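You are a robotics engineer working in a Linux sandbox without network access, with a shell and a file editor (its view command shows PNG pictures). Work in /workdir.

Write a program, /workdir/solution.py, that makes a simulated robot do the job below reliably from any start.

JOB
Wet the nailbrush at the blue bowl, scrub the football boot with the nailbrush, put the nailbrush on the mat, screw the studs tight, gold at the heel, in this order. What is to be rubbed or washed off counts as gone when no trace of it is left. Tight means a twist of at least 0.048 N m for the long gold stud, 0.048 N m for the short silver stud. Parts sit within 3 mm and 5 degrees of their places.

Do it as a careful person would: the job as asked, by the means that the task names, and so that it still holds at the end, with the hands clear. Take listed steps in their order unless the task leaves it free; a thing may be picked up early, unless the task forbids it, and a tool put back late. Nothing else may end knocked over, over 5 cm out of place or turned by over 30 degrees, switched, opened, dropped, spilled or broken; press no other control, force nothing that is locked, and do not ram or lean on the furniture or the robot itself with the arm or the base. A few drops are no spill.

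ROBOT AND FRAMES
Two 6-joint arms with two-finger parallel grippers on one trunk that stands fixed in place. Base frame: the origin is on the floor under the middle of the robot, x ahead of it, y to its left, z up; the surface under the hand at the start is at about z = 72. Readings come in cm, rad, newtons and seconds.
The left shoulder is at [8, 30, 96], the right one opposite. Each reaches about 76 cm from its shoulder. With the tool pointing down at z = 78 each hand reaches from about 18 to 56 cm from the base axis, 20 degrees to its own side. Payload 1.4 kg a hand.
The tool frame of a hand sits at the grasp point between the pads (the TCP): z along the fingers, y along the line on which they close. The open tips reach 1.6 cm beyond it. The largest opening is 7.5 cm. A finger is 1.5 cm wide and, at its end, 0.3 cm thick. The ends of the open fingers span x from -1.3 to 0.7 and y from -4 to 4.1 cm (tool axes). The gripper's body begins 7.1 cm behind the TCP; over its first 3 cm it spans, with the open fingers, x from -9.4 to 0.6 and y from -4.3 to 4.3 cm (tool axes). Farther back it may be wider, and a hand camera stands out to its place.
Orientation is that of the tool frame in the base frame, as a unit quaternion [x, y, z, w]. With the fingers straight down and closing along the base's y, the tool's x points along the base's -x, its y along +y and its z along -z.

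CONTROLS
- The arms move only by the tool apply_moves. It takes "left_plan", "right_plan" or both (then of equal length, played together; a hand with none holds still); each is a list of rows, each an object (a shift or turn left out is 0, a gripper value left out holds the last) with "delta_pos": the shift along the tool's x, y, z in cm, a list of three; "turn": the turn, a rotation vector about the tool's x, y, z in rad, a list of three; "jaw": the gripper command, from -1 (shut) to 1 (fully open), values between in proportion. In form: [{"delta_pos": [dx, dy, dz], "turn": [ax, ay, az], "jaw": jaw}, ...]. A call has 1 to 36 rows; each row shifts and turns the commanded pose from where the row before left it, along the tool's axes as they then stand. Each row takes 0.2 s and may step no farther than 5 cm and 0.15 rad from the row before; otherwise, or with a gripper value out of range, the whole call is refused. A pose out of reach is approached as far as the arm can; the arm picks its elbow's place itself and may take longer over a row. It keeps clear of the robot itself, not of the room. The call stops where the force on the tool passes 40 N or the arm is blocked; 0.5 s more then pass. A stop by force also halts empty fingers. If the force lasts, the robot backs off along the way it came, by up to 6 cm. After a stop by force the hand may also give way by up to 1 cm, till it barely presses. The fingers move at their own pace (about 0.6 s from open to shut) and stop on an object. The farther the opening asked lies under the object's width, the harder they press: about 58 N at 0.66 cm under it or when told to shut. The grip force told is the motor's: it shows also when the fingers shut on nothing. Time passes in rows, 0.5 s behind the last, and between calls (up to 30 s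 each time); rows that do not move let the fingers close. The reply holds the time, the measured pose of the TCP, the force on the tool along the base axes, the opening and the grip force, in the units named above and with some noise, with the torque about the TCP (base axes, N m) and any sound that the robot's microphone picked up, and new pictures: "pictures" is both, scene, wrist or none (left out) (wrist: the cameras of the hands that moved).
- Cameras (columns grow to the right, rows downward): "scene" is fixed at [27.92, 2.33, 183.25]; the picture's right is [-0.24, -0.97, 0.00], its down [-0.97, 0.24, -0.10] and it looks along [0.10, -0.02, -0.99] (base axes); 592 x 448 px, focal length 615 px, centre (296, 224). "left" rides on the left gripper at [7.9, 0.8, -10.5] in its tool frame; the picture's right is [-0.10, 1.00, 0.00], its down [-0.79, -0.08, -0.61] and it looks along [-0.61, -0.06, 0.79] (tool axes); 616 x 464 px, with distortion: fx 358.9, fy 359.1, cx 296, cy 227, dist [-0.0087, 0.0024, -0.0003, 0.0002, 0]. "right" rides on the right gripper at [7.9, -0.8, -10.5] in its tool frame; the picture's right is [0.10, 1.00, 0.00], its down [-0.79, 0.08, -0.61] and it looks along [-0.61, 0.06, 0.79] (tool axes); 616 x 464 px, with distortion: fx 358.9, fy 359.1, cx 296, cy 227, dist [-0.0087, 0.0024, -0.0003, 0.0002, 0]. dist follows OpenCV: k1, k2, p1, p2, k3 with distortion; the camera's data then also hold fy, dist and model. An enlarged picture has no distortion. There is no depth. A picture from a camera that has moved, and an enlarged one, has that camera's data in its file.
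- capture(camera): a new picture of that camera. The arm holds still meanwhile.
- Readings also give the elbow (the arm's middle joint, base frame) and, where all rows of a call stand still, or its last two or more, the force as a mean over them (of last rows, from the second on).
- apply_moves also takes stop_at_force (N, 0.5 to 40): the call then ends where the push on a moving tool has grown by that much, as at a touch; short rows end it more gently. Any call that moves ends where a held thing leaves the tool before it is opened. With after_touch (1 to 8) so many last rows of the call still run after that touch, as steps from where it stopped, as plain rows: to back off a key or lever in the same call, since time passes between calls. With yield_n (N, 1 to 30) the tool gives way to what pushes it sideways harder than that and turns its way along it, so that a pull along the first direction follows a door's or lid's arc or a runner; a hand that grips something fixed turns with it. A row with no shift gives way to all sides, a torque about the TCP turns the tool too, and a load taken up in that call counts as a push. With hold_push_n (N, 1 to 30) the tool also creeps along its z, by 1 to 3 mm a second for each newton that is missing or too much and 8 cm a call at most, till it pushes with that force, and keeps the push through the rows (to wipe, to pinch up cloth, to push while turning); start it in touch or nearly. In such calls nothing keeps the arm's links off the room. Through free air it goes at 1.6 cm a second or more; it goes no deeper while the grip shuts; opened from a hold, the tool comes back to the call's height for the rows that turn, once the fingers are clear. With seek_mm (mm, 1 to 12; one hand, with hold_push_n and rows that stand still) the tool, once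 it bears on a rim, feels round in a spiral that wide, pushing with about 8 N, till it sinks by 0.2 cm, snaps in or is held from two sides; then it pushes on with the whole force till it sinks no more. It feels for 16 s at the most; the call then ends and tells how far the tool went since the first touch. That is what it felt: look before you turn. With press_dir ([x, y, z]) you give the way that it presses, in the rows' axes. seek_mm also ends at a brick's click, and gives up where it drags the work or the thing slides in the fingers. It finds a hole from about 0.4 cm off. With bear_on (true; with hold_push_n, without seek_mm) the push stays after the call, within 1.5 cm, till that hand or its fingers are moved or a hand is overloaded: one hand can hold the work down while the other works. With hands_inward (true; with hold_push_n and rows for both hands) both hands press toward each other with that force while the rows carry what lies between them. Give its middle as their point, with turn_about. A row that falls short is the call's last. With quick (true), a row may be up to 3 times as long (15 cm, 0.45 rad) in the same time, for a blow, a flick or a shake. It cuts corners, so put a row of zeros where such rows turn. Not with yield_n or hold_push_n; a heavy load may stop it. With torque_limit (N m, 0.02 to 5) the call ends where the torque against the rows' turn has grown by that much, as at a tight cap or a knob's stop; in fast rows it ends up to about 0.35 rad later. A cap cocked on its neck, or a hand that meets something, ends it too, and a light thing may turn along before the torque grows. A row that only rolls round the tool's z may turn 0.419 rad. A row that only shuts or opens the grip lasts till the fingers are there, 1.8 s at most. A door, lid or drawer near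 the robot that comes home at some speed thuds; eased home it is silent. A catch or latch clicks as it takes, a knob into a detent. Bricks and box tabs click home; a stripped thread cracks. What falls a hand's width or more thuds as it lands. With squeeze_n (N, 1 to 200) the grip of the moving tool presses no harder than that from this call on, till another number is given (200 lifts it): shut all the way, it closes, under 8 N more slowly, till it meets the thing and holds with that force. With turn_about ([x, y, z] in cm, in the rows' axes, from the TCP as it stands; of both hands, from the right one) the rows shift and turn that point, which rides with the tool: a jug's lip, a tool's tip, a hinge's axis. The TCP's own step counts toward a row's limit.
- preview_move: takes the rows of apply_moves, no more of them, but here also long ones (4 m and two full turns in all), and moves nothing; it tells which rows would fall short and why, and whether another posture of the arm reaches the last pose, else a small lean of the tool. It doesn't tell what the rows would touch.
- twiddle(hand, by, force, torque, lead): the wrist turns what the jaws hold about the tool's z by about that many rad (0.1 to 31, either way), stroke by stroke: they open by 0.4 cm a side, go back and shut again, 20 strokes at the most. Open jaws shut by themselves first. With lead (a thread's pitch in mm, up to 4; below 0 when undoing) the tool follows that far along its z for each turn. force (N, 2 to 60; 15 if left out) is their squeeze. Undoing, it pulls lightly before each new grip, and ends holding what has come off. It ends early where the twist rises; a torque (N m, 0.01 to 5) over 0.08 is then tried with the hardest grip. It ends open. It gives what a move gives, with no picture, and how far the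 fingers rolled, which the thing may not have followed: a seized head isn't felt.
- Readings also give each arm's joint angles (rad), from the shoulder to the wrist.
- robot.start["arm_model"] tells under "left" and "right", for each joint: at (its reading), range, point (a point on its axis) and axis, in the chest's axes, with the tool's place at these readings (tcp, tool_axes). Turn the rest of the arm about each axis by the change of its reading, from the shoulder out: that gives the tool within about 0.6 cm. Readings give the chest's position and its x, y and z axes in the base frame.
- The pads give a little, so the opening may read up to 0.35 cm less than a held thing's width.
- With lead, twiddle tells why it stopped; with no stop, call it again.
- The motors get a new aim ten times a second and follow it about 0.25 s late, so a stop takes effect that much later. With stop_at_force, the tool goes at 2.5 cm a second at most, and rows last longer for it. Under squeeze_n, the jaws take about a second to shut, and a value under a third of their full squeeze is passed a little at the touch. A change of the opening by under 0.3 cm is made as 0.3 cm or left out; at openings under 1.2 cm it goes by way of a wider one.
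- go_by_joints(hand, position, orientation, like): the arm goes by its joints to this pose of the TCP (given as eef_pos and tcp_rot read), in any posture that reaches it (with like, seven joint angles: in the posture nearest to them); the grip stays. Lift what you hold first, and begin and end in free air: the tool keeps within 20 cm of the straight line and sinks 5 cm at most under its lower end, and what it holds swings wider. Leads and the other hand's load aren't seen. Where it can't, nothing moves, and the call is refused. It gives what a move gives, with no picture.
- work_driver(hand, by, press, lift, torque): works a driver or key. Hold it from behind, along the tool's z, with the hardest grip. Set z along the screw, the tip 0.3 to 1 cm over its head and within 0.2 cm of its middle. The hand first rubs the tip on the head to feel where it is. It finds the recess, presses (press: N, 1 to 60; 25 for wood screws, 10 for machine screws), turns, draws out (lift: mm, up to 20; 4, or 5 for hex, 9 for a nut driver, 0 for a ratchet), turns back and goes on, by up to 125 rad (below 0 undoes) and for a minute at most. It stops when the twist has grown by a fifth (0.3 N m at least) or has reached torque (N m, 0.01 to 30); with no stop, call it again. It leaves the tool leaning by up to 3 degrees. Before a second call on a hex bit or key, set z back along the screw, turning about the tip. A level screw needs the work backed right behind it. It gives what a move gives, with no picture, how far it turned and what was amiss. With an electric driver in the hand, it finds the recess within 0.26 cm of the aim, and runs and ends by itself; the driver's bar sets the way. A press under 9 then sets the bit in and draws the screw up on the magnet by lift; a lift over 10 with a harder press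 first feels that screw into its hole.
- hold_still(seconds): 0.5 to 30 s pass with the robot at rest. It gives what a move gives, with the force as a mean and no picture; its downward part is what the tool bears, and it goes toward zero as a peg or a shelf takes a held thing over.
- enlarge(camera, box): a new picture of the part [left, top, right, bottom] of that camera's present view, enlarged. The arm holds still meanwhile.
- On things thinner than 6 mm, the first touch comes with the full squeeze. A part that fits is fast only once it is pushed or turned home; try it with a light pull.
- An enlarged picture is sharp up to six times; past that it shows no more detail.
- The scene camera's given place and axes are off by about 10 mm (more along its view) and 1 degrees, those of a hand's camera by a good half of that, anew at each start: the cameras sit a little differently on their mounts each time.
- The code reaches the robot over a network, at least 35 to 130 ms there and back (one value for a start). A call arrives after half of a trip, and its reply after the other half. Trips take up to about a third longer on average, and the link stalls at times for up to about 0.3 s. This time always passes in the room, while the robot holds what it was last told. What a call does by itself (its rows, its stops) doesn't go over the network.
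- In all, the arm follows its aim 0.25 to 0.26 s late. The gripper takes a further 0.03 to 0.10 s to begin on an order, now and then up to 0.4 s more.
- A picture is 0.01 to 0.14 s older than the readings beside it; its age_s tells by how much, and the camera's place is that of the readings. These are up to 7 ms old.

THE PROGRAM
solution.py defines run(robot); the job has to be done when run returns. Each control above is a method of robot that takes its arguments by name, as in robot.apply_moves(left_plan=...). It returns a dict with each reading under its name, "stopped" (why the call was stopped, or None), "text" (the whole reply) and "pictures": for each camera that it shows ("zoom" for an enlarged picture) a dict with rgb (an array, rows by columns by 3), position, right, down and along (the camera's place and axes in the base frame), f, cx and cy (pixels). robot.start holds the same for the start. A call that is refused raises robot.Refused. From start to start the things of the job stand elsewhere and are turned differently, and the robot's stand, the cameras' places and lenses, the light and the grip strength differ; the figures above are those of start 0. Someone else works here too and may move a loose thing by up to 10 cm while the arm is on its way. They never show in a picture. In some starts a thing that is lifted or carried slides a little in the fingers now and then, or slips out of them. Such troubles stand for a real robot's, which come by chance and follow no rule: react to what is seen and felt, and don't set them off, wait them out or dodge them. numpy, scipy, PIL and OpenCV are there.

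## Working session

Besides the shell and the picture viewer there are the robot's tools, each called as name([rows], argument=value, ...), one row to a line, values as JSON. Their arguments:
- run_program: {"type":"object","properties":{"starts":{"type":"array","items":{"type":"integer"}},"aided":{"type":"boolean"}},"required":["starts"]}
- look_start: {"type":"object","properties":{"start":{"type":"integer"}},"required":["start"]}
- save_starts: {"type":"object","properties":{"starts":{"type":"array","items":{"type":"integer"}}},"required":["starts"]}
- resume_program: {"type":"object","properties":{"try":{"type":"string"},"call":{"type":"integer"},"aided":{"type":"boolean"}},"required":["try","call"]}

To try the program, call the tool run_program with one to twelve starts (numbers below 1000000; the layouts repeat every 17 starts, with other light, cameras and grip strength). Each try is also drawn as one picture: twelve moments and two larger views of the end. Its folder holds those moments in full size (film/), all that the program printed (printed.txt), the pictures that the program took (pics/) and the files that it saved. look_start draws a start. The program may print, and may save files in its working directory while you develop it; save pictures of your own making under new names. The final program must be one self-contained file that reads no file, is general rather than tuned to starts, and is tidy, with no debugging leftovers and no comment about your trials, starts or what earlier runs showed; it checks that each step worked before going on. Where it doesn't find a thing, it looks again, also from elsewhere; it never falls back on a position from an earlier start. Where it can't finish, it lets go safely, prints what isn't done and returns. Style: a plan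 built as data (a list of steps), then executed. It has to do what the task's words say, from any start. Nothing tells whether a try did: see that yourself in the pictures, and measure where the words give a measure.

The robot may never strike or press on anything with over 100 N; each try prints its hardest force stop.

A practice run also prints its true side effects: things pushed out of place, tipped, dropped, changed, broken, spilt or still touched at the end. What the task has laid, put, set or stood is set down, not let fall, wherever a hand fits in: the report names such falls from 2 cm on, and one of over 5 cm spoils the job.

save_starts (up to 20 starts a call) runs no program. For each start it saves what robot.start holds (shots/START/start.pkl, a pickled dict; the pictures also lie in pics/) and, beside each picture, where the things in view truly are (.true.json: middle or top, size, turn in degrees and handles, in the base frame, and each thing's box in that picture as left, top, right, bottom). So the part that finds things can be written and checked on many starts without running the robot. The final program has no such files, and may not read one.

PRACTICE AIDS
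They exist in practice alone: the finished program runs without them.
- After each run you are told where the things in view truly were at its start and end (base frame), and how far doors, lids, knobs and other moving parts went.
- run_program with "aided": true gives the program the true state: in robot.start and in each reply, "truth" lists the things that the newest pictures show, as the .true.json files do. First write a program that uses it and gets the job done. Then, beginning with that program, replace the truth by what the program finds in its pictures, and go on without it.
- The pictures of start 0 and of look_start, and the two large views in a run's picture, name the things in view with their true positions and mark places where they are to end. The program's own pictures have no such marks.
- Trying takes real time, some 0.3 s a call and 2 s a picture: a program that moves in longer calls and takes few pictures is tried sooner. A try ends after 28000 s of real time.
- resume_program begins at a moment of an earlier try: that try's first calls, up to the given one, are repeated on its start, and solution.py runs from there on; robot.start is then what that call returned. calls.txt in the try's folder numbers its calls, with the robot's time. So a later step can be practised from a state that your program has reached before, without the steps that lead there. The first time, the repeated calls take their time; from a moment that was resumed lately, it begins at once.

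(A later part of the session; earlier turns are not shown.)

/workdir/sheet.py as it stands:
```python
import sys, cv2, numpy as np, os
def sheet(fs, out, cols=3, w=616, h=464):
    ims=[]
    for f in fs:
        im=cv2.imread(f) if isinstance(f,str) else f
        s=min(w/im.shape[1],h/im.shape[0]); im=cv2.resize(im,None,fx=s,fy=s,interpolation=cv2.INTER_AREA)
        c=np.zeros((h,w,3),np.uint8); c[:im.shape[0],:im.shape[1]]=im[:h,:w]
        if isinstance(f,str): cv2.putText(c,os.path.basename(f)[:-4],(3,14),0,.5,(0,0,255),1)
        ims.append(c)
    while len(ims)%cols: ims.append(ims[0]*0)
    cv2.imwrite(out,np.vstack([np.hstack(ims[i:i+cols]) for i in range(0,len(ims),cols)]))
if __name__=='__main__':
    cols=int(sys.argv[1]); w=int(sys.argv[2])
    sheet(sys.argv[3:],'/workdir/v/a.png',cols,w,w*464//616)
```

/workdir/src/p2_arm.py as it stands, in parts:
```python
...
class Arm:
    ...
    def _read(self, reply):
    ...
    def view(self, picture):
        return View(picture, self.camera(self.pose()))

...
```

run_program(starts=[15,11], aided=true)

```text
start 15: the program crashed; ended at 4 s after 4 calls; force stops 0; side effects: none; picture: runs/006_start15/film.png
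truly, at the start (base frame, cm): nailbrush middle [29.7, -15.2, 74.1], turned -66.0 degrees; blue bowl middle [54.0, -19.3, 74.5], turned 116.0 degrees; football boot middle [45.0, 19.0, 82.0], turned -90.0 degrees; mat top [31.5, -15.0, 72.3], turned -90.0 degrees; long gold stud middle [37.1, 33.0, 74.1], turned -173.0 degrees; long gold stud middle [28.9, 21.8, 73.8], turned -104.0 degrees; short silver stud middle [41.4, 36.9, 73.9], turned 136.0 degrees; short silver stud middle [36.1, 24.2, 73.9], turned -71.0 degrees; short silver stud middle [37.1, 14.2, 73.9], turned 88.0 degrees; short silver stud middle [31.6, 3.7, 73.9], turned -28.0 degrees; iron shoe last middle [45.0, 19.0, 79.0], turned -90.0 degrees; small green work board middle [40.0, 19.0, 72.9], turned -90.0 degrees; leaflet middle [75.9, 8.5, 85.3], turned -90.0 degrees; leaflet middle [75.9, 53.5, 85.3], turned -90.0 degrees
truly, at the end (base frame, cm): nailbrush middle [29.7, -15.2, 74.1], turned -66.0 degrees; blue bowl middle [54.0, -19.3, 74.5], turned 116.0 degrees; football boot middle [45.0, 19.0, 82.0], turned -90.0 degrees; mat top [31.5, -15.0, 72.3], turned -90.0 degrees; long gold stud middle [37.1, 33.0, 74.1], turned -173.0 degrees; long gold stud middle [28.9, 21.8, 73.8], turned -104.0 degrees; short silver stud middle [41.4, 36.9, 73.9], turned 136.0 degrees; short silver stud middle [36.1, 24.2, 73.9], turned -71.0 degrees; short silver stud middle [37.1, 14.2, 73.9], turned 88.0 degrees; short silver stud middle [31.6, 3.7, 73.9], turned -28.0 degrees; iron shoe last middle [45.0, 19.0, 79.0], turned -90.0 degrees; small green work board middle [40.0, 19.0, 72.9], turned -90.0 degrees; leaflet middle [75.9, 8.5, 85.3], turned -90.0 degrees
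Traceback (most recent call last):
  File "solution.py", line 8, in run
    quick_cal(L,boot); print('cpu',time.process_time()-t)
    ~~~~~~~~~^^^^^^^^
  File "<string>", line 17, in quick_cal
  File "/workdir/src/p2_arm.py", line 110, in look
    return self.view(self._read(self.robot.capture(camera=self.side))["pictures"][self.side])
                     ~~~~~~~~~~^^^^^^^^^^^^^^^^^^^^^^^^^^^^^^^^^^^^^^
  File "/workdir/src/p2_arm.py", line 41, in _read
    q = np.array(reply[self.side + "_joint angles"])[self.chain.index]
                 ~~~~~^^^^^^^^^^^^^^^^^^^^^^^^^^^^^
KeyError: 'left_joint angles'

start 11: the program crashed; ended at 4 s after 4 calls; force stops 0; side effects: none; picture: runs/006_start11/film.png
truly, at the start (base frame, cm): nailbrush middle [34.8, -30.1, 74.1], turned 14.0 degrees; blue bowl middle [51.3, -22.0, 74.5], turned 88.0 degrees; football boot middle [50.0, 9.0, 82.0], turned -90.0 degrees; mat top [36.5, -25.0, 72.3], turned -90.0 degrees; long gold stud middle [29.7, 18.5, 72.9], turned 67.0 degrees; long gold stud middle [33.2, 4.1, 74.1], turned -130.0 degrees; short silver stud middle [40.9, 21.5, 73.9], turned -79.0 degrees; short silver stud middle [39.7, 11.8, 73.8], turned 56.0 degrees; short silver stud middle [42.0, -3.5, 73.9], turned 89.0 degrees; short silver stud middle [37.3, -10.4, 73.9], turned 137.0 degrees; iron shoe last middle [50.0, 9.0, 79.0], turned -90.0 degrees; small green work board middle [45.0, 9.0, 72.9], turned -90.0 degrees; leaflet middle [80.9, 43.5, 85.3], turned -90.0 degrees
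truly, at the end (base frame, cm): nailbrush middle [34.8, -30.1, 74.1], turned 14.0 degrees; blue bowl middle [51.3, -22.0, 74.5], turned 88.0 degrees; football boot middle [50.0, 9.0, 82.0], turned -90.0 degrees; mat top [36.5, -25.0, 72.3], turned -90.0 degrees; long gold stud middle [33.2, 4.1, 74.1], turned -130.0 degrees; short silver stud middle [39.7, 11.8, 73.8], turned 56.0 degrees; short silver stud middle [42.0, -3.5, 73.9], turned 89.0 degrees; short silver stud middle [37.3, -10.4, 73.9], turned 137.0 degrees; iron shoe last middle [50.0, 9.0, 79.0], turned -90.0 degrees; small green work board middle [45.0, 9.0, 72.9], turned -90.0 degrees; leaflet middle [80.9, -1.5, 85.3], turned -90.0 degrees
Traceback (most recent call last):
  File "solution.py", line 8, in run
    quick_cal(L,boot); print('cpu',time.process_time()-t)
    ~~~~~~~~~^^^^^^^^
  File "<string>", line 17, in quick_cal
  File "/workdir/src/p2_arm.py", line 110, in look
    return self.view(self._read(self.robot.capture(camera=self.side))["pictures"][self.side])
                     ~~~~~~~~~~^^^^^^^^^^^^^^^^^^^^^^^^^^^^^^^^^^^^^^
  File "/workdir/src/p2_arm.py", line 41, in _read
    q = np.array(reply[self.side + "_joint angles"])[self.chain.index]
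                 ~~~~~^^^^^^^^^^^^^^^^^^^^^^^^^^^^^
KeyError: 'left_joint angles'
```

```bash
cd /workdir && for d in $(ls -d runs/* | tail -2); do head -17 $d/printed.txt; done; sed -n 18,50p $d/printed.txt;  python3 sheet.py 3 616 $(ls $d/pics/*.png | tail -3)
```

```text
Traceback (most recent call last):
  File "solution.py", line 8, in run
    quick_cal(L,boot); print('cpu',time.process_time()-t)
    ~~~~~~~~~^^^^^^^^
  File "<string>", line 17, in quick_cal
  File "/workdir/src/p2_arm.py", line 110, in look
    return self.view(self._read(self.robot.capture(camera=self.side))["pictures"][self.side])
                     ~~~~~~~~~~^^^^^^^^^^^^^^^^^^^^^^^^^^^^^^^^^^^^^^
  File "/workdir/src/p2_arm.py", line 41, in _read
    q = np.array(reply[self.side + "_joint angles"])[self.chain.index]
                 ~~~~~^^^^^^^^^^^^^^^^^^^^^^^^^^^^^
KeyError: 'left_joint angles'
Traceback (most recent call last):
  File "solution.py", line 8, in run
    quick_cal(L,boot); print('cpu',time.process_time()-t)
    ~~~~~~~~~^^^^^^^^
  File "<string>", line 17, in quick_cal
  File "/workdir/src/p2_arm.py", line 110, in look
    return self.view(self._read(self.robot.capture(camera=self.side))["pictures"][self.side])
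                     ~~~~~~~~~~^^^^^^^^^^^^^^^^^^^^^^^^^^^^^^^^^^^^^^
  File "/workdir/src/p2_arm.py", line 41, in _read
    q = np.array(reply[self.side + "_joint angles"])[self.chain.index]
                 ~~~~~^^^^^^^^^^^^^^^^^^^^^^^^^^^^^
KeyError: 'left_joint angles'
```

View /workdir/v/a.png

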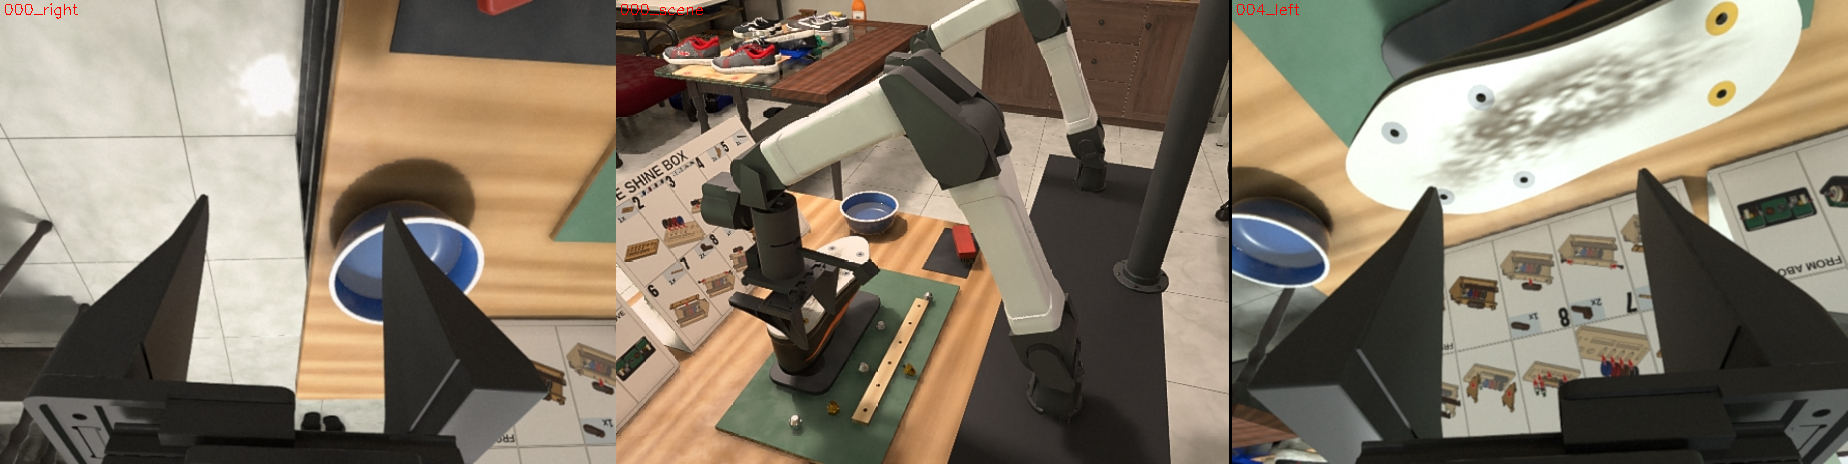

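```bash
cd /workdir && ls && cat src/p1_core.py
```

```text
pics
runs
sheet.py
shots
solution.py
src
start0
v
import itertools

import cv2
import numpy as np
from scipy import ndimage
from scipy.optimize import least_squares
from scipy.spatial.transform import Rotation

UP = np.array([0.0, 0.0, 1.0])
DEG = np.pi / 180


class Trouble(Exception):
    """A step could not be done."""


# ---------------------------------------------------------------- geometry

def unit(v):
    v = np.asarray(v, float)
    return v / np.linalg.norm(v, axis=-1, keepdims=True)


def wrap(angle, period=2 * np.pi):
    return (angle + period / 2) % period - period / 2


def spin(axis, angle):
    """Rotation matrices about one unit axis, for one angle or an array of them."""
    x, y, z = axis
    k = np.array([[0, -z, y], [z, 0, -x], [-y, x, 0]], float)
    a = np.asarray(angle, float)[..., None, None]
    return np.eye(3) + np.sin(a) * k + (1 - np.cos(a)) * (k @ k)


def from_vector(v):
    return Rotation.from_rotvec(v).as_matrix()


def to_vector(R):
    return Rotation.from_matrix(R).as_rotvec()


def attitude(yaw, lean):
    """Tool axes with a level closing line; lean > 0 points the fingers toward yaw, camera underneath."""
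    return spin(UP, yaw) @ spin((0, -1, 0), lean) @ np.diag([-1.0, 1.0, -1.0])


def heading(v):
    return np.arctan2(v[..., 1], v[..., 0])


def level(yaw):
    yaw = np.asarray(yaw, float)
    return np.stack([np.cos(yaw), np.sin(yaw), 0 * yaw], -1)


def between(a, b, step=4.0, turn=0.13, about=(0, 0, 0)):
    """Poses after a up to b; the tool point `about` goes in a straight line."""
    (p0, R0), (p1, R1) = a, b
    s0, s1 = p0 + R0 @ about, p1 + R1 @ about
    v = to_vector(R0.T @ R1)
    n = max(1, int(np.ceil(max(np.linalg.norm(s1 - s0) / step, np.linalg.norm(v) / turn))))
    t = np.arange(1, n + 1)[:, None] / n
    R = R0 @ from_vector(t * v)
    return list(zip(s0 + t * (s1 - s0) - R @ about, R))


def stack(poses):
    return np.array([p for p, _ in poses]), np.array([R for _, R in poses])


# ---------------------------------------------------------------- cameras

class View:
    """A picture with the pose and lens of its camera."""

    def __init__(self, picture, pose=None):
        self.rgb = picture["rgb"]
        self.focal = np.array([picture["f"], picture.get("fy", picture["f"])])
        self.centre = np.array([picture["cx"], picture["cy"]])
        self.dist = np.array(picture.get("dist", np.zeros(5)), float)
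        u, _, vt = np.linalg.svd(np.array([picture[k] for k in ("right", "down", "along")], float).T)
        self.p, self.R = pose or (np.array(picture["position"], float), u @ vt)
        self.size = np.array(self.rgb.shape[1::-1])

    def _bend(self, xy):
        r2 = np.minimum((xy ** 2).sum(-1, keepdims=True), 2.0)
        return 1 + self.dist[0] * r2 + self.dist[1] * r2 ** 2

    def pixels(self, points):
        d = (np.asarray(points, float) - self.p) @ self.R
        xy = d[..., :2] / np.maximum(d[..., 2:], 0.1)
        return xy * self._bend(xy) * self.focal + self.centre

    def slopes(self, pixels):
        xy = (np.asarray(pixels, float) - self.centre) / self.focal
        return xy / self._bend(xy)

    def rays(self, pixels):
        xy = self.slopes(pixels)
        return unit(np.concatenate([xy, np.ones_like(xy[..., :1])], -1)) @ self.R.T

    def on_plane(self, pixels, z):
        d = self.rays(pixels)
        return self.p + d * (z - self.p[2]) / np.minimum(d[..., 2:], -1e-3)

    def inside(self, pixels, border=0):
        return ((pixels >= border) & (pixels <= self.size - 1 - border)).all(-1)

    def scale(self, point):
        """Pixels per cm at a point."""
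        return self.focal[0] / ((point - self.p) @ self.R[:, 2])


# ---------------------------------------------------------------- arm kinematics

class Chain:
    """Nominal kinematics: a swivel, three parallel joints and a two-axis wrist."""

    def __init__(self, model, chest):
        self.index = [i for i, (lo, hi) in enumerate(model["range"]) if hi > lo]
        self.home = np.array(model["at"])[self.index]
        self.range = np.array(model["range"])[self.index]
        self.points = np.array(model["point"])[self.index] + chest
        self.axes = unit(np.array(model["axis"])[self.index])
        self.tcp = np.array(model["tcp"]) + chest
        u, _, vt = np.linalg.svd(np.array(model["tool_axes"]).T)
        self.tool = u @ vt
        P, A = self.points, self.axes
        self.wrist = P[4] + A[4] * ((P[5] - P[4]) @ A[4])
        self.out = np.cross(A[1], UP)

    def forward(self, q):
        """TCP, tool axes, joint points and joint axes; q may hold many postures."""
        q = np.asarray(q, float)
        R, t = np.eye(3), np.zeros(3)
        points, axes = [], []
        for i, (point, axis) in enumerate(zip(self.points, self.axes)):
            place = R @ point + t
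            R = R @ spin(axis, q[..., i] - self.home[i])
            t = place - R @ point
            points.append(place + 0 * t)
            axes.append(R @ axis)
        return R @ self.tcp + t, R @ self.tool, np.stack(points, -2), np.stack(axes, -2)

    def jacobian(self, q, about=(0, 0, 0)):
        p, R, points, axes = self.forward(q)
        return np.vstack([np.cross(axes, p + R @ about - points).T, axes.T])

    def inverse(self, p, R):
        """Joint angles with the elbow up; NaN where the pose is out of reach."""
        P, A = self.points, self.axes

        def flat(v):
            return v @ self.out + 1j * v[..., 2]

        def swept(axis, a, b):
            return np.arctan2(np.cross(a, b) @ axis, (a * b).sum(-1) - (a @ axis) * (b @ axis))

        wrist = p + R @ (self.tool.T @ (self.wrist - self.tcp))
        swivel = swept(A[0], self.wrist - P[0], wrist - P[0])
        back = spin(A[0], -swivel)
        rest = back @ R @ self.tool.T
        roll_axis = rest @ A[5]
        side = np.cross(A[4], A[5]) @ A[1]
        yaw = (np.arcsin(np.clip(roll_axis @ A[1], -1, 1)) - np.arcsin(A[5] @ A[1])) * np.sign(side)
        yawed = spin(A[4], yaw)
        pitch = swept(A[1], yawed @ A[5], roll_axis)
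        pitched = spin(A[1], pitch)
        roll = swept(A[5], A[4], np.swapaxes(pitched @ yawed, -1, -2) @ rest @ A[4])
        wrist = (back @ (wrist - P[0])[..., None])[..., 0] + P[0]
        span = flat(wrist - pitched @ (self.wrist - P[3]) - P[1])
        upper, fore = flat(P[2] - P[1]), flat(P[3] - P[2])
        cosine = (abs(span) ** 2 - abs(upper) ** 2 - abs(fore) ** 2) / (2 * abs(upper) * abs(fore))
        fold = np.where(abs(cosine) < 1, np.arccos(np.clip(cosine, -1, 1)), np.nan)
        elbow = fold + np.angle(fore / upper)
        shoulder = np.angle((upper + fore * np.exp(-1j * elbow)) * np.conj(span))
        return self.home + np.stack([swivel, shoulder, elbow, wrap(pitch - shoulder - elbow), yaw, roll], -1)

    def margin(self, q):
        """How far (rad) a posture is from the joints' ends and from the stretched elbow."""
        P = self.points
        straight = self.home[2] - np.arccos(unit(P[2] - P[1]) @ unit(P[3] - P[2]))
        room = np.minimum(q - self.range[:, 0], self.range[:, 1] - q) - [0, 0, 0, 0, 0.15, 0]
        return np.nan_to_num(np.minimum(room.min(-1), (q[..., 2] - straight - 0.2) / 2), nan=-1.0)

    def shoulder_load(self, q):
        """Rough gravity torque (N m) at the shoulder."""
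        _, _, P, A = self.forward(q)
        lever = ((P - P[..., 1:2, :]) * np.cross(A[..., 1:2, :], UP)).sum(-1)
        return 0.098 * (1.1 * lever[..., 2] + 0.5 * lever[..., 3] + 1.4 * lever[..., 5])
```

```bash
cd /workdir && cat src/p2_arm.py src/p3_boot.py src/dev.py src/exp.py solution.py
```

```text
# ---------------------------------------------------------------- one soft arm with its camera

TIP = np.array([0.55, 0.0, 1.5])          # fingertip corner that the hand camera sees, tool frame
TIP_HALF = 0.13                           # from the pad to the middle of that corner
FULL_OPENING = 7.5
BACKLASH = np.array([0.17, 0.06, 0.04, 0.04, 0.1, 0.08]) * DEG
STICKING = np.array([2.2, 3.0, 3.0, 3.0, 2.5, 2.5]) * 1e-3
# Unknowns of the calibration: joint zeros, foot shift, camera shift, camera turn, sag, backlash.
SPREAD = np.r_[[0.04] * 6, [1.5] * 3, [0.8] * 3, [0.012] * 3, 0.0005, [0.0008] * 6]


class Arm:
    """Moves the true fingertips through true poses, in spite of friction and wrong joint zeros."""

    def __init__(self, robot, side):
        self.robot, self.side = robot, side
        start = robot.start
        self.chain = Chain(start["arm_model"][side], np.array(start["chest position"]))
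        self.base = self.chain.points[0]
        self.error = np.zeros(len(SPREAD))
        self.friction = np.array([[5.0, 2.4, 18.0, 13.0, 11.0, 11.0], [5.0, 2.2, 14.0, 13.0, 11.0, 11.0]]) * 1e-3
        self.sense = np.zeros(6)
        self.sightings = []
        self.tips = None
        self.jaw = 1.0
        self.q = self.chain.home
        self._read(start)
        self.aim = self.q.copy()
        view = View(start["pictures"][side])
        p, R = self.chain.forward(self.q)[:2]
        self.mount = R.T @ (view.p - p), R.T @ view.R
        self.lens = view
        self.brightest = np.zeros(view.rgb.shape[:2], np.uint8)

    # -- model

    def _read(self, reply):
        self.reply = reply
        q = np.array(reply[self.side + "_joint angles"])[self.chain.index]
        J = self.chain.jacobian(q)[:3]
        miss = np.array(reply[self.side + "_eef_pos"]) - self.chain.forward(q)[0]
        q = q + J.T @ np.linalg.solve(J @ J.T + 500 * np.eye(3), miss)
        self.moved, self.q = q - self.q, q
        self.opening = reply[self.side + "_opening"]
        self.force = np.array(reply.get(self.side + "_mean force", reply[self.side + "_contact_force"]))
        return reply

    def _bias(self, q, sense, error):
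        bias = error[:6] - (BACKLASH + error[16:]) * sense + 0 * q
        bias[..., 1] += error[15] * (self.chain.shoulder_load(q) - 8)
        return bias

    def pose_at(self, q, sense=0.0, error=None):
        error = self.error if error is None else error
        p, R = self.chain.forward(q + self._bias(q, sense, error))[:2]
        return p + error[6:9], R

    def pose(self):
        return self.pose_at(self.q, self.sense)

    def joints(self, p, R):
        """Motor angles that put the true tool at a pose (backlash aside)."""
        q = self.chain.inverse(p - self.error[6:9], R)
        return q - self._bias(q, 0.0, self.error)

    def camera(self, pose=None, error=None):
        """Pose of the hand camera for a pose of the tool; in the tool's own frame without one."""
        error = self.error if error is None else error
        p, R = pose or (np.zeros(3), np.eye(3))
        return p + R @ (self.mount[0] + error[9:12]), R @ self.mount[1] @ from_vector(error[12:15])

    def calibrate(self):
        """Fit the arm's and the camera's errors to all landmarks seen so far and to the fingertips."""
        seen = self.sightings[-24:] + self.sightings[:-24][:12]
        q, sense = np.array([s[0] for s in seen]), np.array([s[1] for s in seen])

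        def slopes(points, p, R):
            d = (points - p) @ R
            return (d[:, :2] / d[:, 2:]).ravel()

        whiten = []
        for (_, _, points, _, noise), p, R in zip(seen, *self.camera(self.pose_at(q, sense))):
            here = slopes(points, p, R)
            play = [slopes(points, p + d, R) - here for d in 0.035 * np.eye(3)]
            play += [slopes(points, p, from_vector(d) @ R) - here for d in 0.0015 * np.eye(3)]
            spread = np.array(play).T @ np.array(play) + noise ** 2 * np.eye(len(here))
            whiten.append(np.linalg.inv(np.linalg.cholesky(spread)))
        tips = TIP + np.outer([-1, 1], [0, FULL_OPENING / 2 + TIP_HALF, 0])

        def misfit(x):
            error = x * SPREAD
            cameras = zip(*self.camera(self.pose_at(q, sense, error), error))
            parts = [w @ (slopes(s[2], *c) - s[3].ravel()) for w, s, c in zip(whiten, seen, cameras)]
            if self.tips is not None:
                parts.append((slopes(tips, *self.camera(None, error)) - self.tips.ravel()) / 0.0005)
            return np.concatenate(parts + [x])

        fit = least_squares(misfit, self.error / SPREAD, loss="soft_l1", f_scale=2.5, max_nfev=15)
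        self.error = fit.x * SPREAD
        return float(np.sqrt(np.mean(fit.fun ** 2)))

    # -- pictures

    def view(self, picture):
        return View(picture, self.camera(self.pose()))

    def look(self):
        return self.view(self._read(self.robot.capture(camera=self.side))["pictures"][self.side])

    def zoom(self, point, width):
        """An enlarged picture about `width` cm wide around a point."""
        self.lens.p, self.lens.R = self.camera(self.pose())
        size = self.lens.size
        half = size / 2 * np.clip(width * self.lens.scale(point) / size[0], 1 / 6, 1.0)
        middle = np.clip(self.lens.pixels(point), half, size - half)
        box = [float(v) for v in np.r_[middle - half, middle + half]]
        return self.view(self._read(self.robot.enlarge(camera=self.side, box=box))["pictures"]["zoom"])

    # -- motion

    def _drag(self, q, sense):
        """How far the aim has to lead each joint to keep it moving."""
        drag = np.where(sense < 0, self.friction[0], self.friction[1]) * sense
        drag[..., 1] *= np.maximum(self.chain.shoulder_load(q), 3.0)
        return drag

    def _rows(self, aims, jaws):
        rows, last = [], self.chain.forward(self.aim)[:2]
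        for pose, jaw in zip(zip(*self.chain.forward(np.array(aims))[:2]), jaws):
            for p, R in between(last, pose, 4.9, 0.148):
                rows.append({"delta_pos": (last[1].T @ (p - last[0])).tolist(),
                             "turn": to_vector(last[1].T @ R).tolist(), "jaw": float(jaw)})
                last = p, R
        return rows

    def send(self, aims, jaws=None, **options):
        """Play motor aims, one to a row; True if they ran to the end."""
        jaws = [self.jaw] * len(aims) if jaws is None else jaws
        rows = self._rows(aims, jaws)
        self.aim, self.jaw = np.array(aims[-1]), jaws[-1]
        for first in range(0, len(rows), 36):
            reply = self._read(self.robot.apply_moves(**{self.side + "_plan": rows[first:first + 36]}, **options))
            if reply["stopped"]:
                self.aim = self.q + 0.5 * self._drag(self.q, self.sense)
                return False
        ahead = (self.aim - self.q) / (0.6 * self._drag(self.q, np.ones(6)))
        self.sense = np.where(abs(self.moved) > 0.001, np.clip(ahead, -1, 1), self.sense)
        return True

    def aims(self, poses):
        """Motor aims that lead the joints through true poses."""
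        path = self.joints(*stack(poses))
        if not (self.chain.margin(path) > -0.02).all():
            raise Trouble(f"the {self.side} arm cannot reach there")
        lash = BACKLASH + self.error[16:]
        sense, last, aims = self.sense, self.q - lash * self.sense, []
        for q in path:
            sense = np.clip(sense + (q - last) / 0.002, -1, 1)
            aims.append(q + lash * sense + self._drag(q, sense))
            last = q
        return list(np.clip(aims, self.chain.range[:, 0] + 0.003, self.chain.range[:, 1] - 0.003))

    def follow(self, poses, rest=1, jaws=None, **options):
        aims = self.aims(poses)
        return self.send(aims + aims[-1:] * rest, jaws and list(jaws) + jaws[-1:] * rest, **options)

    def line(self, pose, step=4.0, turn=0.13, about=(0, 0, 0), **options):
        return self.follow(between(self.pose(), pose, step, turn, about), **options)

    def set_opening(self, width, rest=2, **options):
        self.jaw = float(np.clip(2 * width / FULL_OPENING - 1, -1, 1))
        return self.send([self.aim] * rest, **options)

    def resync(self):
        """Make the robot's aim and the one kept here the same again; in free air only."""
        p, R = self.chain.forward(self.aim)[:2]
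        like = np.zeros(7)
        like[self.chain.index] = self.aim
        self._read(self.robot.go_by_joints(hand=self.side, position=p.tolist(), like=like.tolist(),
                                           orientation=Rotation.from_matrix(R).as_quat().tolist()))

    def nudge(self, shift, twist, about, weights=(1, 1, 1)):
        """A small correction by as few joints as will do, since each of them sticks and slips."""
        J = self.chain.jacobian(self.q, about)
        weight = np.r_[weights, 3.5, 3.5, 2.5]
        A, b = J * weight[:, None], np.r_[shift, twist] * weight
        best = (b @ b * 0.8, np.zeros(6))
        for used in itertools.product((False, True), repeat=6):
            used, step = np.array(used), np.zeros(6)
            if used.any():
                B = A[:, used]
                step[used] = np.linalg.solve(B.T @ B + 2 * np.eye(used.sum()), B.T @ b)
                cost = ((A @ step - b) ** 2).sum() + 0.4 * ((B * STICKING[used]) ** 2).sum()
                best = min(best, (cost, step), key=lambda c: c[0])
        step = best[1]
        if not step.any():
            return False
        sense = np.where(step != 0, np.sign(step), self.sense)
        lead = self._drag(self.q, sense)
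        stuck = (sense * (self.aim - self.q) > 0.6 * abs(lead)) & (abs(self.moved) < 0.0007)
        lead = np.where(stuck, sense * np.maximum(abs(lead), abs(self.aim - self.q)), lead)
        step = step + (BACKLASH + self.error[16:]) * (sense - self.sense)
        self.send([self.q + np.where(step != 0, step + lead, 0.5 * lead)] * 2)
        return True

    def settle(self, pose, within=0.1, about=(0, 0, 0), tries=6, weights=(1, 1, 1)):
        """Bring the tool point `about` to rest at its place in a pose; gives what is left."""
        for attempt in range(tries + 1):
            p, R = self.pose()
            shift, twist = pose[0] - p + (pose[1] - R) @ about, to_vector(pose[1] @ R.T)
            if np.linalg.norm(shift * weights) < within and np.linalg.norm(twist) < 0.03:
                break
            if attempt == tries or not self.nudge(shift, twist, about, weights):
                break
        return shift


# ---------------------------------------------------------------- the boot on its board

# Sizes of the workpiece, from the middle of the sole; y runs toward the heel.
SOCKETS = np.array([[2.01, 9.57, 0], [-2.07, 9.57, 0], [3.32, -2.88, 0],
                    [-2.94, -2.88, 0], [2.50, -8.55, 0], [-2.97, -8.55, 0]])
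RACK, BOARD, TABLE = -12.6, -13.5, -14.4
RACK_HOLES = np.array([[-12.5, y, RACK] for y in np.arange(-12.5, 13, 5)])


def dark_spots(view):
    """Middles of small black holes in a light surface."""
    value = cv2.GaussianBlur(view.rgb.astype(np.float32), (0, 0), 0.6).max(2)
    light = cv2.morphologyEx(value, cv2.MORPH_CLOSE, cv2.getStructuringElement(cv2.MORPH_ELLIPSE, (25, 25)))
    _, labels, stats, _ = cv2.connectedComponentsWithStats(((value < 0.45 * light) & (light > 110)).astype(np.uint8))
    spots = []
    for i, (x, y, w, h, area) in enumerate(stats):
        if not (4 <= area <= 400 and view.inside(np.array([[x, y], [x + w, y + h]]), 5).all()):
            continue
        box = np.s_[y - 4:y + h + 4, x - 4:x + w + 4]
        blob = (labels[box] == i).astype(np.uint8)
        near, far = cv2.dilate(blob, np.ones((5, 5))), cv2.dilate(blob, np.ones((7, 7)))
        rim = value[box][far > near]
        if rim.min() > 90 and rim.std() < 0.13 * rim.mean():
            weight = np.clip((0.9 - value[box] / np.median(rim)) / 0.5, 0, 1) * near
            spots.append(np.array(ndimage.center_of_mass(weight)[::-1]) + (x - 4, y - 4))
    return np.array(spots).reshape(-1, 2)


def camera_fit(view, points, slopes):
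    """Camera pose that fits landmarks best, and the largest miss in pixels."""
    def miss(x):
        d = (points - view.p - x[:3]) @ (from_vector(x[3:]) @ view.R)
        return np.r_[(d[:, :2] / d[:, 2:] - slopes).ravel() * view.focal[0], x[:3] * 0.03, x[3:]]

    fit = least_squares(miss, np.zeros(6), method="lm")
    return (view.p + fit.x[:3], from_vector(fit.x[3:]) @ view.R), abs(fit.fun[:-6]).max()


def match_pattern(pattern, found, fits):
    """Lay a flat pattern on found points; `fits(factor, shift)` says which layings are allowed."""
    model, spots = pattern @ [1, 1j], found @ [1, 1j]
    best = (np.inf, None)
    for (i, j), (a, b) in itertools.product(itertools.combinations(range(len(model)), 2),
                                            itertools.permutations(range(len(spots)), 2)):
        factor = (spots[a] - spots[b]) / (model[i] - model[j])
        laid = spots[a] + factor * (model - model[i])
        if fits(factor, (laid - model).mean()):
            gaps = abs(laid[:, None] - spots)
            cost = np.minimum(gaps.min(1), 0.9).sum()
            if cost < best[0]:
                best = cost, np.where(gaps.min(1) < 0.9, gaps.argmin(1), -1)
    return best[1]


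def finger_tips(arm):
    """Both open fingertips in the hand camera; the fingers are what stayed dark in every picture."""
    fine = cv2.resize(arm.brightest.astype(np.float32), None, fx=4, fy=4, interpolation=cv2.INTER_CUBIC)
    arm.lens.p, arm.lens.R = arm.camera()
    middle = 4 * arm.lens.pixels(TIP)[0]
    tips = []
    for side in (-1, 1):
        u, v = (4 * arm.lens.pixels(TIP + [0, side * FULL_OPENING / 2, 0])).astype(int)
        part = fine[v - 160:v + 280]
        labels = cv2.connectedComponents((part < (np.percentile(part[:, u - 200:u + 200], 70) + 50) / 2).astype(np.uint8))[1]
        root = labels[-1, u - 200:u + 200]
        if not root.any():
            return None
        rows, columns = np.nonzero(labels == np.bincount(root[root > 0]).argmax())
        height = np.where(side * (columns - middle) > 0, rows + side * 0.25 * columns, np.inf)
        top = height < height.min() + 12
        if not (100 < top.sum() < 330 and rows[top].min() > 0):
            return None
        tips.append((np.array([columns[top].mean(), rows[top].mean() + v - 160]) + 0.5) / 4 - 0.5)
    return arm.lens.slopes(np.array(tips))


class Boot:
    """The boot, sole up, with the board and the stud rack that it is mounted with."""

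    def __init__(self, middle, yaw):
        self.p, self.R, self.yaw = np.array(middle, float), spin(UP, yaw), yaw
        self.sockets = self.world(SOCKETS)
        self.holes = self.world(RACK_HOLES)
        self.free = [True] * len(SOCKETS)

    def world(self, points):
        return self.p + np.asarray(points, float) @ self.R.T

    def local(self, points):
        return (points - self.p) @ self.R

    def sight(self, arm, view):
        """Note the sockets and rack holes in a wrist picture as landmarks for the arm's calibration."""
        spots = dark_spots(view)
        if len(spots) < 4:
            return False
        slopes, sockets = view.slopes(spots), self.sockets[self.free]
        marks = np.vstack([sockets, self.holes])
        guess = View.__new__(View)
        guess.__dict__.update(view.__dict__)
        if len(arm.sightings) < 3:
            size = np.linalg.norm(self.p - view.p)
            near = np.argsort(np.linalg.norm(spots - view.pixels(self.p), axis=1))[:16]
            pairs = match_pattern(view.slopes(view.pixels(sockets)) * size, slopes[near] * size,
                                  lambda factor, shift: abs(factor - 1) < 0.22 and abs(shift) < 7)
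            if pairs is None or (pairs >= 0).sum() < 5:
                return False
            (guess.p, guess.R), miss = camera_fit(view, sockets[pairs >= 0], slopes[near][pairs[pairs >= 0]])
            if miss > 1.0:
                return False
        gaps = np.linalg.norm(guess.pixels(marks)[:, None] - spots, axis=2)
        used = np.nonzero(gaps.min(1) < 13)[0]
        while len(used) >= 4:
            seen = slopes[gaps.argmin(1)[used]]
            (guess.p, guess.R), miss = camera_fit(view, marks[used], seen)
            if miss < 0.7:
                arm.sightings.append((arm.q, arm.sense, marks[used], seen, 0.15 / view.focal[0]))
                return True
            used = np.delete(used, np.linalg.norm(guess.slopes(guess.pixels(marks[used])) - seen, axis=1).argmax())
        return False


def viewpoint(arm, target, yaw, lean, distance, row):
    """Tool pose from which the hand camera has a target at mid-width in a given picture row."""
    R = attitude(yaw, lean)
    place, axes = arm.camera()
    ray = axes @ unit([0, (row - arm.lens.centre[1]) / arm.lens.focal[1], 1])
    return target - R @ (place + distance * ray), R
"""dev helpers: load parts as one namespace, logging robot wrapper"""
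import glob, os, pickle, time, sys
os.environ.setdefault('OMP_NUM_THREADS','1'); os.environ.setdefault('OPENBLAS_NUM_THREADS','1')
def source():
    return ''.join(open(f).read() for f in sorted(glob.glob('/workdir/src/p[0-9]_*.py')))
def load(g):
    for f in sorted(glob.glob('/workdir/src/p[0-9]_*.py')):
        exec(compile(open(f).read(), f, 'exec'), g)
    g['np'].set_printoptions(linewidth=220, suppress=True, precision=2)
import json
LOG=[]
def truth(robot,arm=None):
    r=robot.capture(camera=arm.side if arm else 'scene'); return r['truth']
def near(T,p,name='stud'):
    c=[t for t in T if name in t['name']]
    return min(c,key=lambda t:np.linalg.norm(np.array(t['centre'])-p)) if c else None
def quick_cal(arm,boot,verbose=True):
    az=heading(boot.p-arm.base)
    p,R=arm.pose(); arm.line((p+[0,0,7],R),rest=0); arm.resync()
    n=0
    for dy,lean,row in [(0,.15,110),(.55,.3,110),(.5,.75,130),(0,.8,130),(-.5,.7,130),(-.55,.25,110),(0,.45,110)]:
        for dist in (22,25,28,31,34,37,40):
            pose=viewpoint(arm,boot.p+boot.R@[-1.5,0,0],az+dy,lean,dist,row)
            if pose[0][2]>boot.p[2]+7 and arm.camera(pose)[0][2]>boot.p[2]+6 and arm.chain.margin(arm.joints(*pose))>.06: break
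        else: continue
        arm.line(pose,rest=2); v=arm.look()
        arm.brightest=np.maximum(arm.brightest,v.rgb.max(2))
        ok=boot.sight(arm,v)
        if ok: rms=arm.calibrate()
        if verbose: print('cal',dy,lean,dist,ok,len(arm.sightings[-1][2]) if ok else 0,round(rms,2) if ok else '',arm.pose()[0]-pose[0])
    arm.tips=finger_tips(arm); rms=arm.calibrate()
    e=arm.error;print('calibrated',arm.side,arm.tips is not None,round(rms,2),'off',e[:6]/DEG,'shift',e[6:9],'cam',e[9:12],e[12:15]/DEG,'lash',(BACKLASH+e[16:])/DEG)
def save_state(name,*arms):
    pickle.dump([{k:v for k,v in a.__dict__.items() if k not in('robot','reply','lens','chain')}|{'chain':a.chain.__dict__} for a in arms],open(name,'wb'))
import sys; sys.path.insert(0,'/workdir/src')
import dev,pickle,time; dev.load(globals()); exec(open('/workdir/src/exp.py').read())
def run(robot):
    T=robot.start['truth']; b=near(T,0,'boot')['centre']
    boot=Boot([b[0],b[1],86.4],0)
    L=Arm(robot,'left'); Rr=Arm(robot,'right')
    t=time.process_time()
    quick_cal(L,boot); print('cpu',time.process_time()-t)
    rng=np.random.default_rng(0)
    az=heading(boot.p-L.base)
    for i in range(8):
        pose=(boot.p+[-4,3,8]+rng.uniform(-3,3,3),attitude(az+rng.uniform(-.5,.5),rng.uniform(.6,.85)))
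        L.line(pose,rest=2); out=[L.pose()[0]-pose[0]]
        for k in range(5):
            p,R=L.pose()
            if not L.nudge(pose[0]-p,to_vector(pose[1]@R.T),(0,0,0)): break
            out.append(L.pose()[0]-pose[0])
        print('settle',[round(float(np.linalg.norm(o))*10,1) for o in out],out[0],to_vector(pose[1]@L.pose()[1].T)/DEG)
    for sg in (1,-1):
      for i in range(14):
        L.send([L.aim+sg*(.03 if i==0 else .0015)]*2)
        print('step',sg,np.round(L.moved*1000,1),np.round((L.aim-L.q)*1000,1))
    # finger from the side, seen by the other hand
    L.line((np.array([36,6,101.]),attitude(0,0)),rest=2)
    Rr.line((np.array([38,-25,100.]),attitude(0,0)),rest=0)
    Rr.line((np.array([34,-9,98.]),attitude(1.35,.95)),rest=3)
    L.set_opening(2)
    v=Rr.look(); z=Rr.zoom(L.pose()[0]+[2,0,2],14); z2=Rr.zoom(L.pose()[0],6)
    pickle.dump((L.pose(),z.__dict__,z2.__dict__),open('finger.pkl','wb'))
```

```bash
cd /workdir && python3 - <<'E'
import re
s=open('src/p2_arm.py').read()
s=s.replace('self.view(self._read(self.robot.capture(camera=self.side))["pictures"][self.side])','self.view(self.robot.capture(camera=self.side)["pictures"][self.side])')
s=s.replace('self.view(self._read(self.robot.enlarge(camera=self.side, box=box))["pictures"]["zoom"])','self.view(self.robot.enlarge(camera=self.side, box=box)["pictures"]["zoom"])')
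open('src/p2_arm.py','w').write(s)
E
grep -n "capture\|enlarge" src/p2_arm.py
```

```text
110:        return self.view(self.robot.capture(camera=self.side)["pictures"][self.side])
113:        """An enlarged picture about `width` cm wide around a point."""
119:        return self.view(self.robot.enlarge(camera=self.side, box=box)["pictures"]["zoom"])
```

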